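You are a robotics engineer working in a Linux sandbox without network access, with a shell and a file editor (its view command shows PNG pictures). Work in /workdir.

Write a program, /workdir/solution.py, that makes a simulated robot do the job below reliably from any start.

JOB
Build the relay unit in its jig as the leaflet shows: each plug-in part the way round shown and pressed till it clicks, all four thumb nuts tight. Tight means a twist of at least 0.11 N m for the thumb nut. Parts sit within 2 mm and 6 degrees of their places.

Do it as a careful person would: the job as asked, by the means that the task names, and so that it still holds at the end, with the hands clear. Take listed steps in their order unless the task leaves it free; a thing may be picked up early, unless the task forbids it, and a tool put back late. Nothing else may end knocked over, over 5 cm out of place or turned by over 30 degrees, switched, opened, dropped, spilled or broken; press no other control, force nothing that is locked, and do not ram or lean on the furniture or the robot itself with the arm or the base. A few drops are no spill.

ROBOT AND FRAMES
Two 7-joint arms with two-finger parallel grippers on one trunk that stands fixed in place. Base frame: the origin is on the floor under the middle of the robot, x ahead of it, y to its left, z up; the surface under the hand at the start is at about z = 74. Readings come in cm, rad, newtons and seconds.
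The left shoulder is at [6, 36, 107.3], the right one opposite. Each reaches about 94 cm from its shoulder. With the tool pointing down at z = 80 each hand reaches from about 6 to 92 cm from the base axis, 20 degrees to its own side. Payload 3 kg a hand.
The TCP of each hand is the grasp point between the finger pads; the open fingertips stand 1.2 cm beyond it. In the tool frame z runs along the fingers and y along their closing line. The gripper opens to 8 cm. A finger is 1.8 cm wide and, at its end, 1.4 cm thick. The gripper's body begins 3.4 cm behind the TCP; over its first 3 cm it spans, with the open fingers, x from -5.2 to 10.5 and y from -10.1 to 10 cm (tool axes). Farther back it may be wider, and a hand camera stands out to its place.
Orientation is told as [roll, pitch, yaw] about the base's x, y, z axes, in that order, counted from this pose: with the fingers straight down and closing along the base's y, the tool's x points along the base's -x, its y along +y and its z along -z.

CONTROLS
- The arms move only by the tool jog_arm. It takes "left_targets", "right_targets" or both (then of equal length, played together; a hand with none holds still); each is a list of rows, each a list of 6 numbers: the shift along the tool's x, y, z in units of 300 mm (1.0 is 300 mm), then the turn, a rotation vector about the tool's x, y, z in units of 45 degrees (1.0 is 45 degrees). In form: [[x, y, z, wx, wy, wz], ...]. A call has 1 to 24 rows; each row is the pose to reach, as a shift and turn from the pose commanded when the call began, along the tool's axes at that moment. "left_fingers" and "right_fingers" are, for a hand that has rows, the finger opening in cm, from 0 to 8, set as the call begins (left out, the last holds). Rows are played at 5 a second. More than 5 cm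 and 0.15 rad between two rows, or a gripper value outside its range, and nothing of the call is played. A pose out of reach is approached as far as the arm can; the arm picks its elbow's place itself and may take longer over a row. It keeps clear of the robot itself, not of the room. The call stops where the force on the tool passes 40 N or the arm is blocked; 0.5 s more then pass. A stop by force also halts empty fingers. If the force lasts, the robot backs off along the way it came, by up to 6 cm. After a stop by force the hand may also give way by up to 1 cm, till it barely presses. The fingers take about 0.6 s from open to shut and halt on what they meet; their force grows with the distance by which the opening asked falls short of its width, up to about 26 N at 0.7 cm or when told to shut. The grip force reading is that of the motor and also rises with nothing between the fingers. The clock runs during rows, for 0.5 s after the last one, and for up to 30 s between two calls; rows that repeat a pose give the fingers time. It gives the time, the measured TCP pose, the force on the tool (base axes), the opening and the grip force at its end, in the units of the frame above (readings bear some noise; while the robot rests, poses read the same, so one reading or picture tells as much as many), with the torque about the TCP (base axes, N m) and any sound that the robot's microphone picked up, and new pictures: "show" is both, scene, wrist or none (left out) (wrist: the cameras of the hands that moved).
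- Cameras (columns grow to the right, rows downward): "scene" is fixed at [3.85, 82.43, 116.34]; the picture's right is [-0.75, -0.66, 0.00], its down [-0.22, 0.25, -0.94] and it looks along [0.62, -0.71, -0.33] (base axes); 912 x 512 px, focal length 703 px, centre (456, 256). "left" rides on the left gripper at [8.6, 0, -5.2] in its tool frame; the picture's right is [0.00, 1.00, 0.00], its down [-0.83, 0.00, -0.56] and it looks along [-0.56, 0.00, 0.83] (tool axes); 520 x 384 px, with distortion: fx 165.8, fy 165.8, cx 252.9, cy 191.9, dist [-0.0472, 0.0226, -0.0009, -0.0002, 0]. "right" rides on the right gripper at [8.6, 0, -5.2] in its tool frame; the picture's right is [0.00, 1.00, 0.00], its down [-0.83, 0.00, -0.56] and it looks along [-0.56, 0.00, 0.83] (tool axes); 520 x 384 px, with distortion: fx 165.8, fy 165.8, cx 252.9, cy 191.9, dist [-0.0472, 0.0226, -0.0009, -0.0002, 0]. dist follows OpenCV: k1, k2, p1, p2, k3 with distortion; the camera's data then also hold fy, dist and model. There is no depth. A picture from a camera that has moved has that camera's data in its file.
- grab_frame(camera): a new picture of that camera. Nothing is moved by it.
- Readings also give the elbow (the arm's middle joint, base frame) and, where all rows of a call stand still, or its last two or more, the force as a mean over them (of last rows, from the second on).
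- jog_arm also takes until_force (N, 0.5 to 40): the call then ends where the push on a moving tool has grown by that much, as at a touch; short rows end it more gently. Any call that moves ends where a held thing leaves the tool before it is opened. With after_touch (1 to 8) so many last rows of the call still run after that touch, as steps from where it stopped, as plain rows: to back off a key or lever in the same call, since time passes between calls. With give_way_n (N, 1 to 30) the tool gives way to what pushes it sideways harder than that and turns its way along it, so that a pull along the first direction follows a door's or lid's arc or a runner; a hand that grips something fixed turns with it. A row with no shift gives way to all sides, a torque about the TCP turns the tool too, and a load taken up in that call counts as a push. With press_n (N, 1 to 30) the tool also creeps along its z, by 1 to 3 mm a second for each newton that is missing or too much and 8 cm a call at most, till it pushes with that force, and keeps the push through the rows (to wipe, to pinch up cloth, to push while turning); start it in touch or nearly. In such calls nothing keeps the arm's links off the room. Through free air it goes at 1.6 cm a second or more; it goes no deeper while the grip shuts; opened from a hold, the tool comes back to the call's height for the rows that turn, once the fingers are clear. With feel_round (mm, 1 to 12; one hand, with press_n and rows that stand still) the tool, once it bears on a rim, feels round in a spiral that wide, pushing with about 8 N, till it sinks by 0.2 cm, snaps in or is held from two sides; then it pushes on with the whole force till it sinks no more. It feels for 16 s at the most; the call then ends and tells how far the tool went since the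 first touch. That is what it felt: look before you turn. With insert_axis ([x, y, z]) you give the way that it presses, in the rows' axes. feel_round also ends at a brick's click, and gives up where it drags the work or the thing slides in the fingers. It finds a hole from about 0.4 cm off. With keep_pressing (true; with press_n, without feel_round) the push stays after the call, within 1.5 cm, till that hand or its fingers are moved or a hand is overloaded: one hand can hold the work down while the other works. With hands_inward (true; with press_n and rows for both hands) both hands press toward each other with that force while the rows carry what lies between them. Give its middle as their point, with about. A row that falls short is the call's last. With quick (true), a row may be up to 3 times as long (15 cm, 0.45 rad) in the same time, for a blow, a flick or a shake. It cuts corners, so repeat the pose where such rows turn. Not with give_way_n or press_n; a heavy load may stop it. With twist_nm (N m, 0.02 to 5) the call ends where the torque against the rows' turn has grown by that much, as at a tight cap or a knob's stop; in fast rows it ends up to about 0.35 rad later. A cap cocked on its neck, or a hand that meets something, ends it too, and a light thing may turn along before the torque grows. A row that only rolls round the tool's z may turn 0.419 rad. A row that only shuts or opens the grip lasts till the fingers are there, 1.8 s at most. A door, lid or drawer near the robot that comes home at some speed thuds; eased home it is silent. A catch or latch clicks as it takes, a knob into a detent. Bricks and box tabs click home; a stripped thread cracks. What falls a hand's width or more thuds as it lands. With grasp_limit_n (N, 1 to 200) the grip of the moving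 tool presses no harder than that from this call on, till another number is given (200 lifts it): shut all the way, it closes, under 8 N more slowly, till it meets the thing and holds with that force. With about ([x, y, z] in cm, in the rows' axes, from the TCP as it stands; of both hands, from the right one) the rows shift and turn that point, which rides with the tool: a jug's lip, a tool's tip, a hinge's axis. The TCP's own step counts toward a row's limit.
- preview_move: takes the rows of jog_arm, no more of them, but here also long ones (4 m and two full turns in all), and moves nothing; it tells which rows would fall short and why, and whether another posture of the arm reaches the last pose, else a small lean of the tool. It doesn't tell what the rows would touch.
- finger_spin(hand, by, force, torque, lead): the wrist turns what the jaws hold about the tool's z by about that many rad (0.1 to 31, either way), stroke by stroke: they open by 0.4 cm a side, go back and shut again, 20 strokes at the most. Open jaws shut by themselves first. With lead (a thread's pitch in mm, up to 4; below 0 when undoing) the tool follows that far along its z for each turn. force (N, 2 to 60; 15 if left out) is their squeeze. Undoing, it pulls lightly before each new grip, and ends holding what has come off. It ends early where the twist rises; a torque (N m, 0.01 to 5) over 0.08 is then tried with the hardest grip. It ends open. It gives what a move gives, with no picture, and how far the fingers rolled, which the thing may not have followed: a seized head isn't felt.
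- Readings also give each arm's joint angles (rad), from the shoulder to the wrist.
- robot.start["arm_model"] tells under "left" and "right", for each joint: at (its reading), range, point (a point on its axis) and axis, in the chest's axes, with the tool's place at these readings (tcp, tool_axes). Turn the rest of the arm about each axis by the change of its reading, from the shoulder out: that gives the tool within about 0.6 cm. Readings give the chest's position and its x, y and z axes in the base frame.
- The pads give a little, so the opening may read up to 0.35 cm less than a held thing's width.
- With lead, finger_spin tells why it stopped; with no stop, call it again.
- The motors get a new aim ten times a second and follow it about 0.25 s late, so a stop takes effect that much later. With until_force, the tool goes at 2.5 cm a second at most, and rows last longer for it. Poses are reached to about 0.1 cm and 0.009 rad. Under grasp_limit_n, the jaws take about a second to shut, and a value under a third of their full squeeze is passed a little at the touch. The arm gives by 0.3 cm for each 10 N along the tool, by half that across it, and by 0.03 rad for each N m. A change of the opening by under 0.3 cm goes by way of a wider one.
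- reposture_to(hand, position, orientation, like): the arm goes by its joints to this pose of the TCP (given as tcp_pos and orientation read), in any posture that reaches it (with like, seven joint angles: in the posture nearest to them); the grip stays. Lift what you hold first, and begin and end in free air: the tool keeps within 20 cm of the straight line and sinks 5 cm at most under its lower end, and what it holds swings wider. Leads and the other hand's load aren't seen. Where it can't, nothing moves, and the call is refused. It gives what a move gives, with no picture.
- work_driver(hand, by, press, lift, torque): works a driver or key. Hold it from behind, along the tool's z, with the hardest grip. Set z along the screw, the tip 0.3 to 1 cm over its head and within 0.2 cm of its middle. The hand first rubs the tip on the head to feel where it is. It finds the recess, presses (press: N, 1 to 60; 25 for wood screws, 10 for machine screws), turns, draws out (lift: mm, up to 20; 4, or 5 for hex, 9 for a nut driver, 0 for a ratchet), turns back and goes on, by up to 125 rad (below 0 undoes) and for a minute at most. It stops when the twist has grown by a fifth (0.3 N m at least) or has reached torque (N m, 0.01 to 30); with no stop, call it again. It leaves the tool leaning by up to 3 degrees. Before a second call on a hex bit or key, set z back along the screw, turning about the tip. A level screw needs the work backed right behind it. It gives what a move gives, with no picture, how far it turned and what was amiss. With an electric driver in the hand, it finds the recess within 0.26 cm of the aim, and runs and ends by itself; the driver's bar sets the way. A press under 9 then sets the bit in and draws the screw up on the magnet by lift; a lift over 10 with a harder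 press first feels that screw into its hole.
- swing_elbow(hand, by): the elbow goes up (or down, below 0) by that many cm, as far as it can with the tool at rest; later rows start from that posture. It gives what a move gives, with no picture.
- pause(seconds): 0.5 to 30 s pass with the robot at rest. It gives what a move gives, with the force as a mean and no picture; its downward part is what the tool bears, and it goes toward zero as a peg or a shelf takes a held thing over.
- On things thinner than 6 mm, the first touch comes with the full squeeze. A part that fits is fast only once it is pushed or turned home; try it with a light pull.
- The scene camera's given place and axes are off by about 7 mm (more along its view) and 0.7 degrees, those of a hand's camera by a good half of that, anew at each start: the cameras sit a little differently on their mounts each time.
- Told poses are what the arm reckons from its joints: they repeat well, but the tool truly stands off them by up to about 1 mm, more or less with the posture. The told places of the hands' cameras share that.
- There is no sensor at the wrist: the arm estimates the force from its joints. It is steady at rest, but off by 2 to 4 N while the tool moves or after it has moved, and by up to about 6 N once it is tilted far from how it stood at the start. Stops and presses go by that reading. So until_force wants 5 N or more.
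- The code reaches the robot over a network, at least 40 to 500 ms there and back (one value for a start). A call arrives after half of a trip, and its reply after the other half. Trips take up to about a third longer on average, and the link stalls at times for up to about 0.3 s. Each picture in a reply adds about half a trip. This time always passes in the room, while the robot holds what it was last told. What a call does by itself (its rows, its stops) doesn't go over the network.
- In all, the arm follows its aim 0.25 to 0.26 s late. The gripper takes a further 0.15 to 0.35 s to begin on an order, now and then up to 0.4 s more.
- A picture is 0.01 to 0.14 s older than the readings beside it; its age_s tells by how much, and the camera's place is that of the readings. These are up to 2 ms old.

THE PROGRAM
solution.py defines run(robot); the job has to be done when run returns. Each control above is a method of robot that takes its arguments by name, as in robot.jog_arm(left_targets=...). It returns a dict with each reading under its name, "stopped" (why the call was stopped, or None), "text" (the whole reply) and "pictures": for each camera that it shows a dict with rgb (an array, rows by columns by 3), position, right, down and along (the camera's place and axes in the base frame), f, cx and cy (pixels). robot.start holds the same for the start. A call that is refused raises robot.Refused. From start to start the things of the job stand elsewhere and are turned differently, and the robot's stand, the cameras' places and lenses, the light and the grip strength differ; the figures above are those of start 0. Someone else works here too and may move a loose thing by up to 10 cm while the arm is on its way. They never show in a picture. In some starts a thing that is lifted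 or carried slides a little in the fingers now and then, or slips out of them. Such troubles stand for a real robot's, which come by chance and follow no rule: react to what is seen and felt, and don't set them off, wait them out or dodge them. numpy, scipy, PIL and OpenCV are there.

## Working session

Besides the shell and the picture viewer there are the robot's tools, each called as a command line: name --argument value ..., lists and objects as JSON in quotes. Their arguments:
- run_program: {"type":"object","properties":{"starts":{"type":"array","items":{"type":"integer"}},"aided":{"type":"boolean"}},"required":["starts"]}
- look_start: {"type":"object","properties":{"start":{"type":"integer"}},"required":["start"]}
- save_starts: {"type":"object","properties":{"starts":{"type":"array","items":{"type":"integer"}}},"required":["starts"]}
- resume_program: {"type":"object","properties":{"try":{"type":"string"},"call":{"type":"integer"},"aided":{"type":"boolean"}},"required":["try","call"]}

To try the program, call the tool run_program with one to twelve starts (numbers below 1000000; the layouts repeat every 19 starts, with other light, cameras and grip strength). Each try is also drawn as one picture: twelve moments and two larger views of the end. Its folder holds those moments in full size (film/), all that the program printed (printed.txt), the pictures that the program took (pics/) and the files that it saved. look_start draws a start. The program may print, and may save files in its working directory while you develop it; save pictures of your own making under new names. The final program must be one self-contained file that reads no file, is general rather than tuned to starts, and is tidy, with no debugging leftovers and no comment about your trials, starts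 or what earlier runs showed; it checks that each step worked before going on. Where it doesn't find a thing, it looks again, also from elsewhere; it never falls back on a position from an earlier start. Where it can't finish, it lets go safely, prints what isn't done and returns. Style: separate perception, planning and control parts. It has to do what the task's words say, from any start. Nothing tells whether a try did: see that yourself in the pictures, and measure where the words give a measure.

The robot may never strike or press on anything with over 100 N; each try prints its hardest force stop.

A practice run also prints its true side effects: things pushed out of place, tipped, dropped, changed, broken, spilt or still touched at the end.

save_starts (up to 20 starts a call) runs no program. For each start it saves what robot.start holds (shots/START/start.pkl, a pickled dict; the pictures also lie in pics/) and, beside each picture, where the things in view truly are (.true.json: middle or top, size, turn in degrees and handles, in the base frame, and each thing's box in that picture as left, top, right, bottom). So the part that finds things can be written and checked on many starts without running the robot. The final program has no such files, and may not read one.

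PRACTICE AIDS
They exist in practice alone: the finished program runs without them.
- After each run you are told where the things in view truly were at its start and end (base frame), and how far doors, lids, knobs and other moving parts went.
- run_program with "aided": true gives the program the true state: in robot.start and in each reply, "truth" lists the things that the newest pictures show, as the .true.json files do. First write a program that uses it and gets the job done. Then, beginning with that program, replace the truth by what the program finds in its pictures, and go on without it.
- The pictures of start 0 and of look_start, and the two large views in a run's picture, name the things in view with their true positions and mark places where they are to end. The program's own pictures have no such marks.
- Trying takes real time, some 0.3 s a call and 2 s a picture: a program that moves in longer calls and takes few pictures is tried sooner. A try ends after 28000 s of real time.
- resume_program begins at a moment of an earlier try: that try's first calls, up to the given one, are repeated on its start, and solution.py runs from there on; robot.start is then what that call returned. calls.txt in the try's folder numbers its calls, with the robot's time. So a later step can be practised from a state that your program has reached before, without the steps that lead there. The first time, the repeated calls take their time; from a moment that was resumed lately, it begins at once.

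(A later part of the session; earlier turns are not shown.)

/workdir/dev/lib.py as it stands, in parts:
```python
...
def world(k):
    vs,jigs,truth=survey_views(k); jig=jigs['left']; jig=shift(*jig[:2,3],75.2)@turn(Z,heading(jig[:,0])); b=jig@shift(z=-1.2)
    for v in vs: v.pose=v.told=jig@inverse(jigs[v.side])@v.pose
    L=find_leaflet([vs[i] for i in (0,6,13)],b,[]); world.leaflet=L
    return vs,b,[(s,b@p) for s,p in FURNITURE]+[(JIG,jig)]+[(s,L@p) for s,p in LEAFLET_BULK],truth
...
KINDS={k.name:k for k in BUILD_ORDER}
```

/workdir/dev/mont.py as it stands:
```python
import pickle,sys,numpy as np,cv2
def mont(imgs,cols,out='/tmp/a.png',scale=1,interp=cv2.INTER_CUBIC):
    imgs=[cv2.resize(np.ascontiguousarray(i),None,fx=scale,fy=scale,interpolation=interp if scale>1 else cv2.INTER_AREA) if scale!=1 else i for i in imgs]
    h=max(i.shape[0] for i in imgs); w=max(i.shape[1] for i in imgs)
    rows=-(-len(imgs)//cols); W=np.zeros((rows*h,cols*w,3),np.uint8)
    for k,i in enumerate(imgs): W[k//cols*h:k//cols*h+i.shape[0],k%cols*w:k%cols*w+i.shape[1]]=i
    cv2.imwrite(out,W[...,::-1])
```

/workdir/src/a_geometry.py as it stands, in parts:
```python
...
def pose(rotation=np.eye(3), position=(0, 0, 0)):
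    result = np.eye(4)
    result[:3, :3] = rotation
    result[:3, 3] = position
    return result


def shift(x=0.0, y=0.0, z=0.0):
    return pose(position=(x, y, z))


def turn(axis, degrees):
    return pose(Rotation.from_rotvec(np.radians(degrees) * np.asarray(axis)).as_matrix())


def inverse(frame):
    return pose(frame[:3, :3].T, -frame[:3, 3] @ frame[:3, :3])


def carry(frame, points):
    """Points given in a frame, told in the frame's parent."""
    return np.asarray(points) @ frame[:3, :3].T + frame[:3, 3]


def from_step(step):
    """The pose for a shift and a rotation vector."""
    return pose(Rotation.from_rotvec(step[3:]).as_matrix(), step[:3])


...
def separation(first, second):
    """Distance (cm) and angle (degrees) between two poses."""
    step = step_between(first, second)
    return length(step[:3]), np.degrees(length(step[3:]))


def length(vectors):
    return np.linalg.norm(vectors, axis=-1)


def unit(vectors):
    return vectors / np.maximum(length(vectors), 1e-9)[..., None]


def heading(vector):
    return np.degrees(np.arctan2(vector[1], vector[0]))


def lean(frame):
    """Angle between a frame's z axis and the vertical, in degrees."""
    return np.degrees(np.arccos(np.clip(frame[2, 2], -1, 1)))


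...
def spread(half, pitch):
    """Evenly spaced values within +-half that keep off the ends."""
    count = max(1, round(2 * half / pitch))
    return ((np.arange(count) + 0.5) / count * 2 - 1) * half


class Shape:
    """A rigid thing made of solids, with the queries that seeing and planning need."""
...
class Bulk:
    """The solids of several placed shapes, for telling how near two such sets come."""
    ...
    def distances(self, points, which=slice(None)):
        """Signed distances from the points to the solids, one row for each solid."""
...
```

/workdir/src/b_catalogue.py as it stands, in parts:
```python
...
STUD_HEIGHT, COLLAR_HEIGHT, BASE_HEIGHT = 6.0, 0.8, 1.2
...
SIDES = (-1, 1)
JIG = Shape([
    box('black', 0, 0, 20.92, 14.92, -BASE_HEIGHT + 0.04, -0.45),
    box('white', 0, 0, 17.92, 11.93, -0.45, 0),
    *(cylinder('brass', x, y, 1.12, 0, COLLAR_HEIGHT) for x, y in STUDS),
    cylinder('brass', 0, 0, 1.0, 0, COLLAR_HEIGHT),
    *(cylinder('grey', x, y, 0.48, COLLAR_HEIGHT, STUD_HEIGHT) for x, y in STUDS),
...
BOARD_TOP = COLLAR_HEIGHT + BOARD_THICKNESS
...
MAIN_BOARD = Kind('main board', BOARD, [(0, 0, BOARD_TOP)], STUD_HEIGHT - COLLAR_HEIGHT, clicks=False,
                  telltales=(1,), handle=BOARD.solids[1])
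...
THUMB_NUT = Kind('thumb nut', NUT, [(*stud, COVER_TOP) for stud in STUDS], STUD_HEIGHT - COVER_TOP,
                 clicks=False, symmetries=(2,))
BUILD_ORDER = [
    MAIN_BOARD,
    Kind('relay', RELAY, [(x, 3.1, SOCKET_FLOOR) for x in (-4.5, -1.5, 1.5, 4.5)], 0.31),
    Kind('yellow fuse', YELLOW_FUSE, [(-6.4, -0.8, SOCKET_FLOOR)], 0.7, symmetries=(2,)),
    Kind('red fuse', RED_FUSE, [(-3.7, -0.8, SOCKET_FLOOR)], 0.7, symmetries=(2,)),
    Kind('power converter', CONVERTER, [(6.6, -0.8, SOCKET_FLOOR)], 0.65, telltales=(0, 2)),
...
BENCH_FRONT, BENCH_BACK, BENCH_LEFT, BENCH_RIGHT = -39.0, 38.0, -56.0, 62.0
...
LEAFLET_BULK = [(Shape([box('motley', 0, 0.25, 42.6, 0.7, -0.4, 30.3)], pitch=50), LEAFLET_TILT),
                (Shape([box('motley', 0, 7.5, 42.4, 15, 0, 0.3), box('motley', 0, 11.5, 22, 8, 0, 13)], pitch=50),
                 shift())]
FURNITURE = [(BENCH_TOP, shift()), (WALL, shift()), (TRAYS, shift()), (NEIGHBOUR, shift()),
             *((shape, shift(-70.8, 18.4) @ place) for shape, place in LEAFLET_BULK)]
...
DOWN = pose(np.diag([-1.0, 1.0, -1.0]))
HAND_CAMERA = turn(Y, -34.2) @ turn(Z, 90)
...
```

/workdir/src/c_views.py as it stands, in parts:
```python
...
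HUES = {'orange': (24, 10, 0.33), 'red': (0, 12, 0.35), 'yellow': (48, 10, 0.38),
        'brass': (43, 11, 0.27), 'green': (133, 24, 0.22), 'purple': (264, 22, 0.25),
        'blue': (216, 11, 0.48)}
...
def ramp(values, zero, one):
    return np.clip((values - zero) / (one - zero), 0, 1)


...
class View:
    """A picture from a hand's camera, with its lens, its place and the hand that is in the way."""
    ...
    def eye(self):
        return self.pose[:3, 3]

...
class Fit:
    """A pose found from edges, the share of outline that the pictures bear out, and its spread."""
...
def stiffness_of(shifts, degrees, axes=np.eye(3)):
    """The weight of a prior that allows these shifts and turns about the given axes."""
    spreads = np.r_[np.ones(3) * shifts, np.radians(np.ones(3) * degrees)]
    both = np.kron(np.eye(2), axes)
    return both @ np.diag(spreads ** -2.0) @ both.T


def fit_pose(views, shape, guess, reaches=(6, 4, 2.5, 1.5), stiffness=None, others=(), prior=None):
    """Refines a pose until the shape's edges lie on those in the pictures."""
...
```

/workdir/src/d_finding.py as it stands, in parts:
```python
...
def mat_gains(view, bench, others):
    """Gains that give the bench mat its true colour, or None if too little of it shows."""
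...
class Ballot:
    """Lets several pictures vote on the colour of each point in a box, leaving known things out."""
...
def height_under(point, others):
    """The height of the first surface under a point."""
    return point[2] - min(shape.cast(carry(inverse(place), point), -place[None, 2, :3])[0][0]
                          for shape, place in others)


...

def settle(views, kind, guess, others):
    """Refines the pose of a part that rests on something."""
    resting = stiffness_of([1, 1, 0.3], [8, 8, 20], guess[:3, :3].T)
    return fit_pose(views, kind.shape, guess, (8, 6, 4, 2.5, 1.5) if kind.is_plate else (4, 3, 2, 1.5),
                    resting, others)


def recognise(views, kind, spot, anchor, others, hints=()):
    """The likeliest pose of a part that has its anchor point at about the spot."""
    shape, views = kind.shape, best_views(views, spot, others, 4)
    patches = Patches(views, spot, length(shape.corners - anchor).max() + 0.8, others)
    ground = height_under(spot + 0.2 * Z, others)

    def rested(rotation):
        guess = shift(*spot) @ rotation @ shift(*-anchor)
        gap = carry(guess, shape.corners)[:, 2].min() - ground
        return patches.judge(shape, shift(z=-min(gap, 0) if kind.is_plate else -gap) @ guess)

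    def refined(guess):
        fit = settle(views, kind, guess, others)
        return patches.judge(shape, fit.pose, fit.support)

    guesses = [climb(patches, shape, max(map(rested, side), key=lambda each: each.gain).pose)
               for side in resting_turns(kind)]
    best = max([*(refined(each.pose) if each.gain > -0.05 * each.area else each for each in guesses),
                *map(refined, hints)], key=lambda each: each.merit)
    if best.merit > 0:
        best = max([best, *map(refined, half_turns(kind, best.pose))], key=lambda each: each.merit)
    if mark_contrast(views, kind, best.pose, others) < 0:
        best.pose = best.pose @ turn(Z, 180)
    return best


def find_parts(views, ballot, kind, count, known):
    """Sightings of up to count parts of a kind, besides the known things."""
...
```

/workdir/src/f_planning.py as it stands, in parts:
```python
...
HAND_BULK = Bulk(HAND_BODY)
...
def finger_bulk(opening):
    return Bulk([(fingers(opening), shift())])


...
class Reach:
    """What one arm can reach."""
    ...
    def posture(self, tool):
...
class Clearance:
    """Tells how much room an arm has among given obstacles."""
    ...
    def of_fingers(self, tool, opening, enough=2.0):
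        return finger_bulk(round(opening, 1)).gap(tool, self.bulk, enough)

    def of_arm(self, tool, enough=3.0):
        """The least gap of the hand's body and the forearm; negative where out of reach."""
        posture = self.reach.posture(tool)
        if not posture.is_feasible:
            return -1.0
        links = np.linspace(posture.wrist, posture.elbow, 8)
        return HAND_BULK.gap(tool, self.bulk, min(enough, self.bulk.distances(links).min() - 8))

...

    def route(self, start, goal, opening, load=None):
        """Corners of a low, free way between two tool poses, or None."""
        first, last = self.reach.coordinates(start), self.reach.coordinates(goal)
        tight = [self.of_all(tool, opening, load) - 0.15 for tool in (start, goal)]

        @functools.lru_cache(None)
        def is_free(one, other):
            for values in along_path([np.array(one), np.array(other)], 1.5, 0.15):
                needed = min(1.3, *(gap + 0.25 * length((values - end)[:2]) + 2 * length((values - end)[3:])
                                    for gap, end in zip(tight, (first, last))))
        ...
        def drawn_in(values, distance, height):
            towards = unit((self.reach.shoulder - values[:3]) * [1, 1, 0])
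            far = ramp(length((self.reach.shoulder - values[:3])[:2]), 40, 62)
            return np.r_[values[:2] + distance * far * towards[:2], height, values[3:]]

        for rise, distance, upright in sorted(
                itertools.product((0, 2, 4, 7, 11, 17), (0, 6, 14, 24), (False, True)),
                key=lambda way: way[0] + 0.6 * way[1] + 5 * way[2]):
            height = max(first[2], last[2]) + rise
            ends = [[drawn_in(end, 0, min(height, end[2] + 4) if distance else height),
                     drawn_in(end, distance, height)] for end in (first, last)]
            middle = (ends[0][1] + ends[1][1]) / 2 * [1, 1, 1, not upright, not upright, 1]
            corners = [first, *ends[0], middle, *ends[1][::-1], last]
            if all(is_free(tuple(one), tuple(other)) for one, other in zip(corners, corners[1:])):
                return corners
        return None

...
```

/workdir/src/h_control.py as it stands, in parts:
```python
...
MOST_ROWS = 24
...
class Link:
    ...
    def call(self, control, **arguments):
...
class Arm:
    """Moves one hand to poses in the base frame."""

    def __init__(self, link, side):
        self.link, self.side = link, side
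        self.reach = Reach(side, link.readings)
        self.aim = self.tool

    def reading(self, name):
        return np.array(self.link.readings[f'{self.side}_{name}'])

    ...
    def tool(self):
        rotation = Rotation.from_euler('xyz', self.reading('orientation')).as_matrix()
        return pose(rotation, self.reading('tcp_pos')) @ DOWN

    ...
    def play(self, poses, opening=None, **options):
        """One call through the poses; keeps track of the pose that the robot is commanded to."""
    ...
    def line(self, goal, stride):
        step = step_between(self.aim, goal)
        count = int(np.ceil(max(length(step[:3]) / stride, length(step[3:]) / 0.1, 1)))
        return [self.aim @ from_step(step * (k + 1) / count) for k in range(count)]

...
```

View /tmp/a.png

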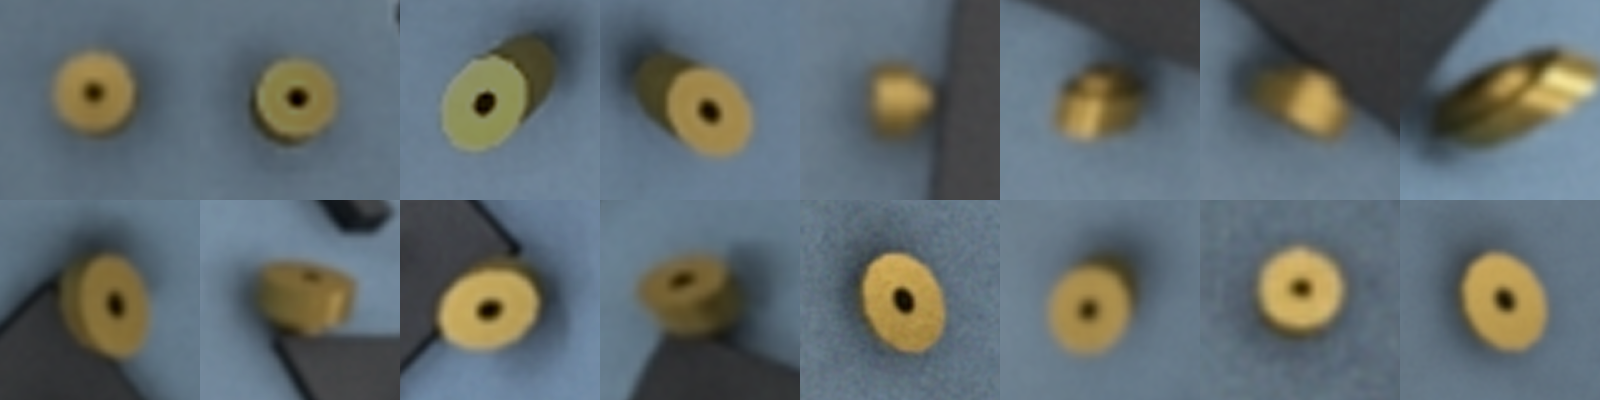

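```bash
cd /workdir && df -h . | tail -1 && ls runs/011_start1/pics | head -4 && python3 - <<'EOF'
p='/workdir/src/c_views.py'; s=open(p).read()
s=s.replace("'brass': (43, 11, 0.27)","'brass': (52, 19, 0.25)"); open(p,'w').write(s)
p='/workdir/src/d_finding.py'; s=open(p).read()
old=s[s.index("def settle("):s.index("def recognise")]
s=s.replace(old,'''def settle(views, kind, guess, others):
    """Refines the pose of a resting part, and lays it level where the pictures allow that."""
    loose = stiffness_of([1, 1, 0.3], [10, 10, 20], guess[:3, :3].T)
    free = fit_pose(views, kind.shape, guess, (8, 6, 4, 2.5, 1.5) if kind.is_plate else (5, 3, 2, 1.5), loose, others)
    upwards = max((sign * axis for axis in free.pose[:3, :3].T for sign in SIDES), key=lambda axis: axis[2])
    if free.support < 0.4 or upwards[2] < np.cos(np.radians(1.2 if kind.is_plate else 13)):
        return free
    middle = carry(free.pose, kind.shape.middle)
    level = from_step(np.r_[middle, np.cross(upwards, Z)]) @ shift(*-middle) @ free.pose
    gap = carry(level, kind.shape.corners)[:, 2].min() - height_under(middle, others)
    level[2, 3] -= gap if abs(gap) < 0.25 else 0
    firm = stiffness_of([1, 1, 0.06], [0.2, 0.2, 20], level[:3, :3].T)
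    fit = fit_pose(views, kind.shape, level, (3, 2, 1.5), firm, others)
    return fit if fit.support > free.support - 0.07 else free


def nearest_twin(kind, place, reference):
    """Of the poses in which a symmetric part looks the same, the one nearest to the reference."""
    twins = [place, *(place @ shift(*kind.shape.middle) @ turn(np.eye(3)[axis], 180) @ shift(*-kind.shape.middle)
                      for axis in kind.symmetries)]
    if kind.is_round:
        twins = [twin @ turn(Z, heading(reference[:3, 1] @ twin[:3, :3]) - 90) for twin in twins]
    return min(twins, key=lambda twin: separation(twin, reference)[1])


''')
s=s.replace('''        best.pose = best.pose @ turn(Z, 180)
    return best
''','''        best.pose = best.pose @ turn(Z, 180)
    standard = turn(Z, heading(best.pose[:3, 2])) @ turn(Y, min(lean(best.pose), 90))
    best.pose = nearest_twin(kind, best.pose, hints[0] if hints else standard)
    return best
''')
s+='''

def fit_in_hand(view, kind, held):
    """Where a held part sits in the tool frame. It may have slid or swung between the pads."""
    def fitted(guess, reaches, slide, swing):
        between_pads = stiffness_of([slide, 0.08, slide], [0.7, swing, 0.7], guess[:3, :3].T)
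        return fit_pose([view], kind.shape, view.tool @ guess, reaches, between_pads)

    fit = fitted(held, (5, 3, 2, 1.5), 0.1, 2.5)
    if fit.support < 0.8:
        slid = max((fitted(shift(x, 0, z) @ turn(Y, swing) @ held, (9, 6, 4, 2, 1.5), 0.5, 12)
                    for x, z in ((0, 0), (0, 0.6), (0.6, 0), (-0.6, 0), (0, -0.5)) for swing in (0, -20, 20)),
                   key=lambda each: each.support)
        fit = slid if slid.support > fit.support + 0.12 else fit
    return Fit(inverse(view.tool) @ fit.pose, fit.support)
'''
open(p,'w').write(s)

p='/workdir/src/f_planning.py'; s=open(p).read()
s=s.replace('''    def route(self, start, goal, opening, load=None):
        """Corners of a low, free way between two tool poses, or None."""''','''    def route(self, start, goal, opening, load=None, least_height=0.0):
        """Corners of a low, free way between two tool poses, or None."""''')
s=s.replace("height = max(first[2], last[2]) + rise","height = max(first[2], last[2], least_height) + rise")
open(p,'w').write(s)

p='/workdir/src/h_control.py'; s=open(p).read()
s=s.replace('''        self.reach = Reach(side, link.readings)
        self.aim = self.tool
''','''        self.reach, self.bias = Reach(side, link.readings), np.zeros(3)
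        self.aim = self.tool
''').replace("return pose(rotation, self.reading('tcp_pos')) @ DOWN","return pose(rotation, self.reading('tcp_pos') + self.bias) @ DOWN")
s=s.replace('''    """Moves one hand to poses in the base frame."""''','''    """Moves one hand to poses in the base frame. Its bias makes it agree with the other arm."""''')
s+='''
    def feel(self, goal, force, stride=0.3):
        """Moves towards a pose till something pushes back; tells whether something did."""
        poses = self.line(goal, stride)
        return any(self.play(poses[first:first + MOST_ROWS], until_force=force)['stopped']
                   for first in range(0, len(poses), MOST_ROWS))

    def feel_round(self, force):
        """Presses down and feels round for the hole under what the hand holds."""
        self.play([self.aim] * 3, press_n=force, feel_round=4, insert_axis=(-self.aim[2, :3]).tolist())


class Camera:
    """Takes pictures with one hand's camera."""

    def __init__(self, arm):
        self.arm, self.mount, self.offsets, self.gains = arm, np.eye(4), [], np.ones(3, np.float32)

    def look(self, scene=None):
        arm = self.arm
        picture = arm.link.call('grab_frame', camera=arm.side)['pictures'][arm.side]
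        self.offsets.append(picture['position'] + arm.bias - (arm.tool @ HAND_CAMERA)[:3, 3])
        view = View(picture, arm.side, arm.opening, np.mean(self.offsets, 0) - arm.bias, self.mount)
        gains = scene and mat_gains(view, scene.bench, scene.things())
        view.gains = self.gains = self.gains if gains is None else gains
        return view
'''
open(p,'w').write(s)
EOF
cat > src/e_scene.py <<'EOF'


@dataclass(eq=False)
class Part:
    kind: Kind
    pose: np.ndarray
    seat: tuple = None

    @property
    def middle(self):
        return carry(self.pose, self.kind.shape.middle)

    @property
    def placed(self):
        return self.kind.shape, self.pose


class Scene:
    """What is known to be where."""

    def __init__(self, jig):
        self.leaflet, self.parts = None, []
        self.anchor(jig)

    def anchor(self, jig):
        self.jig = shift(*jig[:3, 3]) @ turn(Z, heading(jig[:, 0]))
        self.bench = self.jig @ shift(z=-BASE_HEIGHT)

    def things(self, *without):
        """Shape and pose of everything but the given parts; the bench top comes first."""
        return [*((shape, self.bench @ place) for shape, place in FURNITURE), (JIG, self.jig),
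                *((shape, self.leaflet @ place) for shape, place in LEAFLET_BULK if self.leaflet is not None),
                *(part.placed for part in self.parts if part not in without)]

    def loose(self, kind=None):
        return [part for part in self.parts if part.seat is None and kind in (None, part.kind)]

    def fitted(self, kind=None):
        return [part for part in self.parts if part.seat is not None and kind in (None, part.kind)]

    def open_seats(self, kind):
        return [seat for seat in kind.seats if seat not in [part.seat for part in self.fitted(kind)]]

    def missing(self, kind):
        return len(self.open_seats(kind)) - len(self.loose(kind))

    def discover(self, views, around=None):
        """Adds the missing parts that the pictures show, on the whole bench or around a point."""
        low, high = np.array([BENCH_LEFT, BENCH_FRONT, 0.3]), np.array([BENCH_RIGHT, BENCH_BACK, 4.2])
        if around is not None:
            x, y, _ = carry(inverse(self.bench), around)
            low[:2], high = np.maximum(low[:2], (x - 18, y - 18)), np.r_[np.minimum(high[:2], (x + 18, y + 18)), 8.5]
        for plates in (True, False):
            kinds = [kind for kind in BUILD_ORDER if kind.is_plate == plates and self.missing(kind)]
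            ballot = kinds and Ballot(views, self.things(), self.bench, low, high)
            for kind in sorted(kinds, key=lambda each: len(each.telltales)):
                self.parts += [Part(kind, sighting.pose) for sighting in
                               find_parts(views, ballot, kind, self.missing(kind), self.things())]

    def seat_pose(self, views, part, seat):
        """Where the pictures put a seat: sockets go by the board, all else by the base and its studs."""
        carrier = self.fitted(MAIN_BOARD)[0] if part.kind.clicks else None
        shape, place = carrier.placed if carrier else (JIG, self.jig)
        others = [each for each in self.things(carrier) if each[0] is not JIG]
        fit = fit_pose(views, shape, place, (4, 2.5, 1.5, 1.5), stiffness_of(0.08, 0.15), others)
        return (fit.pose if fit.support > 0.45 else place) @ shift(*seat) @ shift(z=-BOARD_TOP if carrier else 0)
EOF
cat > src/g_grips.py <<'EOF'


FINGERTIP, RELEASE_SLACK = 1.2, 0.45
PAD_POINTS = np.array([(x, 0, 0.33 + z) for x in spread(0.8, 0.2) for z in spread(0.87, 0.1)])


@dataclass(eq=False)
class Grip:
    """A way to hold a part: the tool's pose in the part's frame, and how deep the fingers reach."""
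    tool: np.ndarray
    width: float
    depth: float
    cost: float


@dataclass
class Transfer:
    """A plan to take a part to its seat or, with no seat, to a spot where it is easier to grip."""
    side: str
    part: Part
    grip: Grip
    goal: np.ndarray
    cost: float
    seat: tuple = None


def grip_yaws(kind):
    return range(0, 360, 15 if kind.is_round else 90)


@functools.lru_cache(None)
def grips(kind, yaw, pitch):
    """The ways to hold a part's handle from one direction, the firmest first."""
    half = kind.handle.half[[1, 0, 2] if yaw % 180 == 90 else [0, 1, 2]]
    facing, result = turn(Y, pitch) @ DOWN, []
    surface = (half / np.maximum(abs(facing[:3, 2]), 1e-6)).min()
    for depth, aside in itertools.product((1.55, 1.2, 0.9, 0.65, 0.4), (0, -0.4, 0.4, -0.8, 0.8, -1.2, 1.2)):
        local = facing @ shift(aside, 0, depth - surface - FINGERTIP)
        contact = (abs(carry(local, PAD_POINTS)) < half).all(1).mean()
        off_axis = kind.is_round and aside and abs(np.cos(np.radians(pitch))) > 0.75
        if contact > 0.1 and depth <= 2 * surface + 0.01 and not off_axis and not (kind.is_plate and aside):
            result.append(Grip(shift(*kind.handle.centre) @ turn(Z, yaw) @ local, 2 * half[1], depth,
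                               0.8 / contact + abs(aside)))
    if kind.is_plate:
        plate = Bulk([(Shape([solid for solid in kind.shape.solids if solid is not kind.handle], 50), shift())])
        result = [grip for grip in result if finger_bulk(round(grip.width + 1.4, 1)).gap(grip.tool, plate) > 0.18]
    return sorted(result, key=lambda grip: grip.cost)


class TransferPlanner:
    """Works out how one arm can take one part, and bring it to a seat or stand it somewhere else."""

    def __init__(self, reach, scene, part, also_avoid):
        self.reach, self.scene, self.part, self.kind = reach, scene, part, part.kind
        self.clearance = Clearance(reach, scene.things(part) + also_avoid)

    def arm_cost(self, tool):
        """How awkward it is for the arm to come to a pose and leave it; inf where it can't."""
        room = np.inf
        for each in (tool, tool @ shift(z=-3.5), shift(z=5) @ tool):
            room = min(room, self.clearance.of_arm(each))
            if room < 0.25:
                return np.inf
        return 2 * ramp(room, 1.2, 0.25) + 1.5 * self.reach.posture(tool).strain

    def finger_room(self, tool, opening):
        return min(self.clearance.of_fingers(tool @ shift(z=-back), opening, 0.6) for back in (0, 1.5))

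    def opening_for(self, grip):
        """The widest handy opening with which to come down round the part, and the room that it leaves."""
        tool = self.part.pose @ grip.tool
        most = self.finger_room(tool, grip.width + 0.5)
        roomy = [slack for slack in (1.4, 0.9) if most > 0 and self.finger_room(tool, grip.width + slack) > min(most - 0.03, 0.25)]
        return grip.width + max([0.5, *roomy]), most

    def pick_cost(self, grip):
        cost = grip.cost + self.arm_cost(self.part.pose @ grip.tool)
        opening, room = self.opening_for(grip) if np.isfinite(cost) else (0, 0)
        return cost + ramp(room, 0.35, 0.1) + ramp(opening - grip.width, 1.4, 0.5) if room > 0.1 else np.inf

    def put_cost(self, tool, width):
        room = self.finger_room(tool, width + RELEASE_SLACK) if self.reach.posture(tool).is_feasible else 0
        return self.arm_cost(tool) + ramp(room, 0.4, 0.1) if room > 0.08 else np.inf

    def to_seat(self, seat, limit=np.inf):
        """The best transfer straight to a seat, if one costs less than the limit."""
        kind, best = self.kind, None
        most_lean = 0 if kind is THUMB_NUT else 40 if kind.is_plate else 20
        far = ramp(-self.reach.sign * self.part.middle[1], -10, 30)
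        choices = [(far + abs(pitch) / 10, grip) for pitch in range(-most_lean, most_lean + 1, 10)
                   for yaw in grip_yaws(kind) for grip in grips(kind, yaw, pitch)[:6]]
        goals = [self.scene.jig @ shift(*seat) @ turn(Z, spin)
                 for spin in range(0, 360, 15 if kind.is_round else 180 if kind.symmetries else 360)]

        @functools.lru_cache(None)
        def put_cost(numbers, width):
            tool = np.reshape(numbers, (4, 4))
            return self.put_cost(tool, width) + self.arm_cost(shift(z=kind.entry) @ tool) / 2

        def cost_of(grip, goal):
            return put_cost(tuple((goal @ grip.tool).round(4).ravel()), grip.width)

        for cost, grip in sorted(choices, key=lambda choice: choice[0] + choice[1].cost):
            if cost + grip.cost < limit and self.reach.posture(self.part.pose @ grip.tool).is_feasible:
                goal = min(goals, key=functools.partial(cost_of, grip))
                cost += cost_of(grip, goal)
                cost += self.pick_cost(grip) if cost + grip.cost < limit else np.inf
                if cost < limit:
                    best, limit = Transfer(self.reach.side, self.part, grip, goal, cost, seat), cost - 0.05
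        return best

    @functools.cached_property
    def free_spots(self):
        """Points on the open bench in front of the jig, the handiest first."""
        spots = np.array([(x, y, 0) for x in range(-39, 43, 3) for y in range(-31, -12, 3)], float)
        spots = spots[np.argsort(length(spots - (-12 * self.reach.sign, -17, 0)))]
        spots = carry(self.scene.bench, spots[spots[:, 1] - self.kind.shape.radius > BENCH_FRONT])
        room = Bulk(self.scene.things(self.part)[1:]).distances(spots + 0.3 * Z).min(0)
        return spots[room > min(self.kind.shape.radius + 2.5, room.max() - 0.5)][:14]

    def spot_for(self, grip, rest):
        """A free pose in which the part, turned by rest and then about the vertical, can be set down."""
        lowest = Bulk([(self.kind.shape, rest)]).low[2]
        tool = shift(z=-lowest) @ rest @ grip.tool
        if (carry(tool, HAND_BULK.points)[:, 2].min() < 0.25
                or carry(tool, finger_bulk(round(grip.width, 1)).points)[:, 2].min() < 0.1):
            return None
        yaws = [self.reach.sign * yaw - heading(tool[:3, 1]) + 90 for yaw in (-90, -60, -120, 0, -30, 30, 60, 90, -150)]
        goals = (shift(*spot - lowest * Z) @ turn(Z, yaw) @ rest for spot in self.free_spots for yaw in yaws)
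        best, least = None, np.inf
        for count, goal in enumerate(goals):
            tool = goal @ grip.tool
            outwards = unit((tool[:3, 3] - self.reach.shoulder) * [1, 1, 0]) @ tool[:3, 2]
            cost = self.put_cost(tool, grip.width) + 0.02 * count if outwards < 0.55 else np.inf
            best, least = (goal, cost) if cost < least else (best, least)
            if best is not None and count > 2 * len(yaws):
                break
        return best

    def to_spot(self, limit=np.inf):
        """The best transfer that stands the part upright in the open; one on its head is laid on its side."""
        kind, choices = self.kind, []
        tilts = (90, 94) if lean(self.part.pose) > 135 else (0, 10, 20, 28) if kind is THUMB_NUT else (0, 4)
        for yaw, pitch in itertools.product(grip_yaws(kind), range(-180, 180, 3)):
            facing = self.part.pose @ turn(Z, yaw) @ turn(Y, pitch)
            for tilt in tilts if lean(facing) < 62 else ():
                slant = abs(pitch) - tilt
                rest = turn(Y, -np.sign(pitch) * tilt) @ turn(Z, -yaw)
                cost = (lean(facing) + slant) / 30 + (tilt - tilts[0]) / 8 + 6 * abs(facing[2, 1])
                choices += [(cost, grip, rest) for grip in grips(kind, yaw, pitch) if 0 <= slant < 66]
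        best, far = None, ramp(-self.reach.sign * self.part.middle[1], -10, 30)
        for cost, grip, rest in sorted(choices, key=lambda choice: choice[0] + choice[1].cost):
            cost += far + (self.pick_cost(grip) if cost + far + grip.cost < limit else np.inf)
            goal = self.spot_for(grip, rest) if cost < limit else None
            cost += np.inf if goal is None else self.put_cost(goal @ grip.tool, grip.width)
            if cost < limit:
                best, limit = Transfer(self.reach.side, self.part, grip, goal, cost), cost - 0.3
        return best


def in_the_way(scene, part, place):
    """The loose parts that a part would meet between a pose and 6 cm above it."""
    bulk = Bulk([(part.kind.shape, shift())])
    return [other for other in scene.loose() if other is not part and length(other.middle - place[:3, 3]) < 24
            and any(bulk.gap(shift(z=rise) @ place, Bulk([other.placed]), 0.5) < -0.03
                    for rise in np.arange(0.5, 6, 0.35))]


def plan_transfer(scene, kind, planners_for):
    """The next move towards fitting a part of this kind, or None. planners_for gives one for each arm."""
    def cheapest(parts, method):
        best = None
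        for planner in (each for part in parts for each in planners_for(part)):
            best = method(planner, best.cost if best else np.inf) or best
        return best

    seat, parts = scene.open_seats(kind)[0], scene.loose(kind)
    transfer = (cheapest(parts, lambda planner, limit: planner.to_seat(seat, limit))
                or cheapest(parts, TransferPlanner.to_spot))
    if transfer is None:
        neighbours = [other for other in scene.loose() for part in parts if other.kind is not kind
                      and Bulk([other.placed]).distances(part.middle[None]).min() < 9]
        return cheapest(neighbours, TransferPlanner.to_spot)
    blocking = [other for place in (transfer.part.pose, transfer.goal)
                for other in in_the_way(scene, transfer.part, place)]
    return cheapest(blocking, TransferPlanner.to_spot) or transfer
EOF
cat > dev/t_plan.py <<'EOF'
import sys; sys.path.insert(0,'/workdir/dev')
from lib import *
for k in map(int,sys.argv[1:]):
    f='/tmp/scene%d.pkl'%k
    if not os.path.exists(f):
        vs,b,known,truth=world(k); sc=Scene(b@shift(z=1.2)); sc.leaflet=world.leaflet; sc.discover(vs)
        pickle.dump((sc.jig,sc.leaflet,[(p.kind.name,p.pose) for p in sc.parts]),open(f,'wb'))
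    j,l,P=pickle.load(open(f,'rb')); sc=Scene(j); sc.leaflet=l; sc.parts=[Part(KINDS[n],p) for n,p in P]
    st=pickle.load(open('/workdir/shots/%d/start.pkl'%k,'rb')); R=[Reach(s,st) for s in ('left','right')]; out=[]; t00=time.time()
    for kind in BUILD_ORDER:
        n=0
        while sc.open_seats(kind) and n<8:
            n+=1; t0=time.time(); t=plan_transfer(sc,kind,lambda p:[TransferPlanner(r,sc,p,[]) for r in R]) if sc.loose(kind) else None
            if t is None: out.append('NONE:%s%s'%(kind.name,[(p.middle.round(1),round(lean(p.pose))) for p in sc.loose(kind)])); break
            a,c=(180-lean(q@t.grip.tool) for q in (t.part.pose,t.goal))
            if t.cost>5 or not t.seat or c>5 or time.time()-t0>4: out.append('%s%s:%s c%.1f(%.1f) %d/%d %.0fs'%('' if t.seat else '*',t.part.kind.name.split()[-1],t.side[0],t.cost,t.grip.cost,round(a),round(c),time.time()-t0))
            t.part.pose=t.goal if t.seat else shift(*t.goal[:2,3],74)@turn(Z,heading(t.goal[:,0])); t.part.seat=t.seat
    print(k,len(P),'%.0fs'%(time.time()-t00),' | '.join(out),flush=True)
EOF
timeout 550 python3 dev/t_plan.py 0 1 2 3 4 5 6 8 > /tmp/o1 2>&1 & timeout 550 python3 dev/t_plan.py 9 11 12 13 14 15 17 > /tmp/o2 2>&1; wait; cat /tmp/o1 /tmp/o2
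```

```text
/dev/vda        252G  2.0G   80G   3% /
000_left.json
000_left.png
000_right.json
000_right.png
0 20 32s *relay:l c2.2(1.2) 9/9 8s | *relay:r c4.6(1.3) 27/27 4s | NONE:relay[(array([76.8, 32.1, 74.7]), 90)] | plug:l c4.9(1.9) 20/20 1s | plug:l c8.2(1.9) 23/20 1s | spacer:r c2.4(1.3) 10/10 4s | spacer:l c3.9(1.3) 10/10 2s
1 20 307s relay:l c3.7(1.5) 10/10 1s | relay:r c3.6(1.2) 10/10 1s | fuse:r c3.0(0.9) 10/10 1s | NONE:power converter[(array([89.5,  7. , 75.3]), 0)] | plug:l c4.5(1.9) 20/20 1s | plug:r c5.7(1.9) 20/20 1s | spacer:l c2.7(1.3) 10/10 2s | *nut:r c3.8(2.1) 15/15 35s | *nut:r c3.6(2.1) 18/18 40s | *nut:r c3.5(2.1) 18/18 39s | *nut:r c3.5(2.1) 18/18 38s | *nut:r c3.5(2.1) 18/18 45s | *nut:r c3.5(2.1) 18/18 49s | *nut:r c3.5(2.1) 18/18 36s
9 20 99s *relay:l c4.7(1.3) 27/27 5s | *spacer:l c2.3(1.3) 12/12 11s | *spacer:l c2.3(1.3) 12/12 12s | *spacer:l c2.3(1.3) 12/12 9s | *spacer:l c2.3(1.3) 12/12 10s | *fuse:l c11.1(3.9) 27/59 2s | fuse:r c3.0(0.9) 10/10 1s | converter:r c5.4(1.6) 20/20 1s | *plug:l c2.0(0.9) 12/12 5s | plug:r c4.8(1.9) 20/20 1s | *plug:l c3.4(0.9) 21/21 4s | plug:r c4.9(1.9) 20/20 0s | spacer:r c2.4(1.2) 0/0 5s | spacer:r c2.7(1.3) 10/10 3s | spacer:r c3.0(1.3) 10/10 1s | *nut:r c3.4(2.1) 15/15 21s
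11 20 54s relay:l c4.2(1.1) 10/10 1s | *fuse:l c4.6(1.7) 15/15 8s | converter:l c6.2(1.5) 0/0 1s | plug:r c4.9(1.9) 15/20 1s | plug:r c5.3(1.9) 20/20 0s | spacer:r c3.2(1.3) 10/10 2s | spacer:r c3.2(1.3) 10/10 1s | *cover:r c2.5(1.2) 18/18 12s | NONE:spacer[(array([ 62.8, -18.4,  74.6]), 90)] | *nut:r c4.0(2.1) 18/18 8s
12 20 37s board:l c4.9(0.9) 16/20 0s | fuse:l c5.2(2.3) 0/0 1s | plug:r c6.1(1.9) 20/20 1s | *plug:l c10.8(4.7) 27/59 5s | plug:l c5.6(1.9) 20/20 0s | spacer:r c2.1(1.2) 0/0 4s | *nut:r c4.4(2.1) 18/18 11s
13 20 32s *board:l c4.9(1.2) 17/18 2s | board:r c3.9(0.9) 10/10 0s | *relay:l c6.5(1.8) 18/18 4s | *fuse:l c14.0(7.2) 51/35 5s | plug:l c6.3(1.9) 20/20 1s | *plug:l c2.5(0.9) 9/9 3s | plug:r c6.4(1.9) 20/20 1s | spacer:l c2.5(1.3) 10/10 4s | spacer:r c3.0(1.3) 10/10 1s
14 20 55s relay:l c3.5(0.9) 10/10 0s | card:l c2.4(0.9) 10/10 0s | plug:r c5.0(1.9) 20/20 1s | plug:l c7.0(1.9) 20/20 0s | spacer:l c2.8(1.3) 10/10 3s | spacer:r c3.3(1.2) 20/20 3s | *nut:r c3.3(2.1) 15/15 20s | *nut:r c3.4(2.1) 15/15 16s
15 20 48s *card:l c1.7(0.9) 9/9 6s | NONE:relay[(array([58.1,  8.5, 74.6]), 90)] | plug:l c4.7(1.9) 20/20 1s | plug:r c6.0(1.9) 20/20 1s | spacer:r c3.2(1.3) 10/10 5s | nut:r c5.8(3.4) 13/0 1s | *nut:r c3.4(2.1) 15/15 16s
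17 20 27s relay:l c4.5(0.9) 10/10 2s | relay:l c5.9(2.0) 10/10 1s | converter:l c3.4(1.1) 10/10 0s | card:l c2.4(0.9) 10/10 0s | plug:r c4.7(1.9) 20/20 1s | plug:r c6.0(1.9) 20/20 1s | spacer:r c2.1(1.2) 0/0 5s | spacer:r c2.8(1.3) 10/10 4s
```

```bash
cd /workdir && wc -l src/* dev/*.py
```

```text
  229 src/a_geometry.py
  145 src/b_catalogue.py
  241 src/c_views.py
  294 src/d_finding.py
   66 src/e_scene.py
  144 src/f_planning.py
  186 src/g_grips.py
  118 src/h_control.py
   44 dev/ba.py
   23 dev/geo.py
   70 dev/lib.py
   32 dev/m_all.py
   23 dev/m_jig.py
   28 dev/m_parts.py
   30 dev/m_shapes.py
    9 dev/mkcal.py
    7 dev/mont.py
   20 dev/t_find.py
   18 dev/t_plan.py
   48 dev/x2.py
   25 dev/x3.py
   37 dev/xlib.py
 1837 total
```

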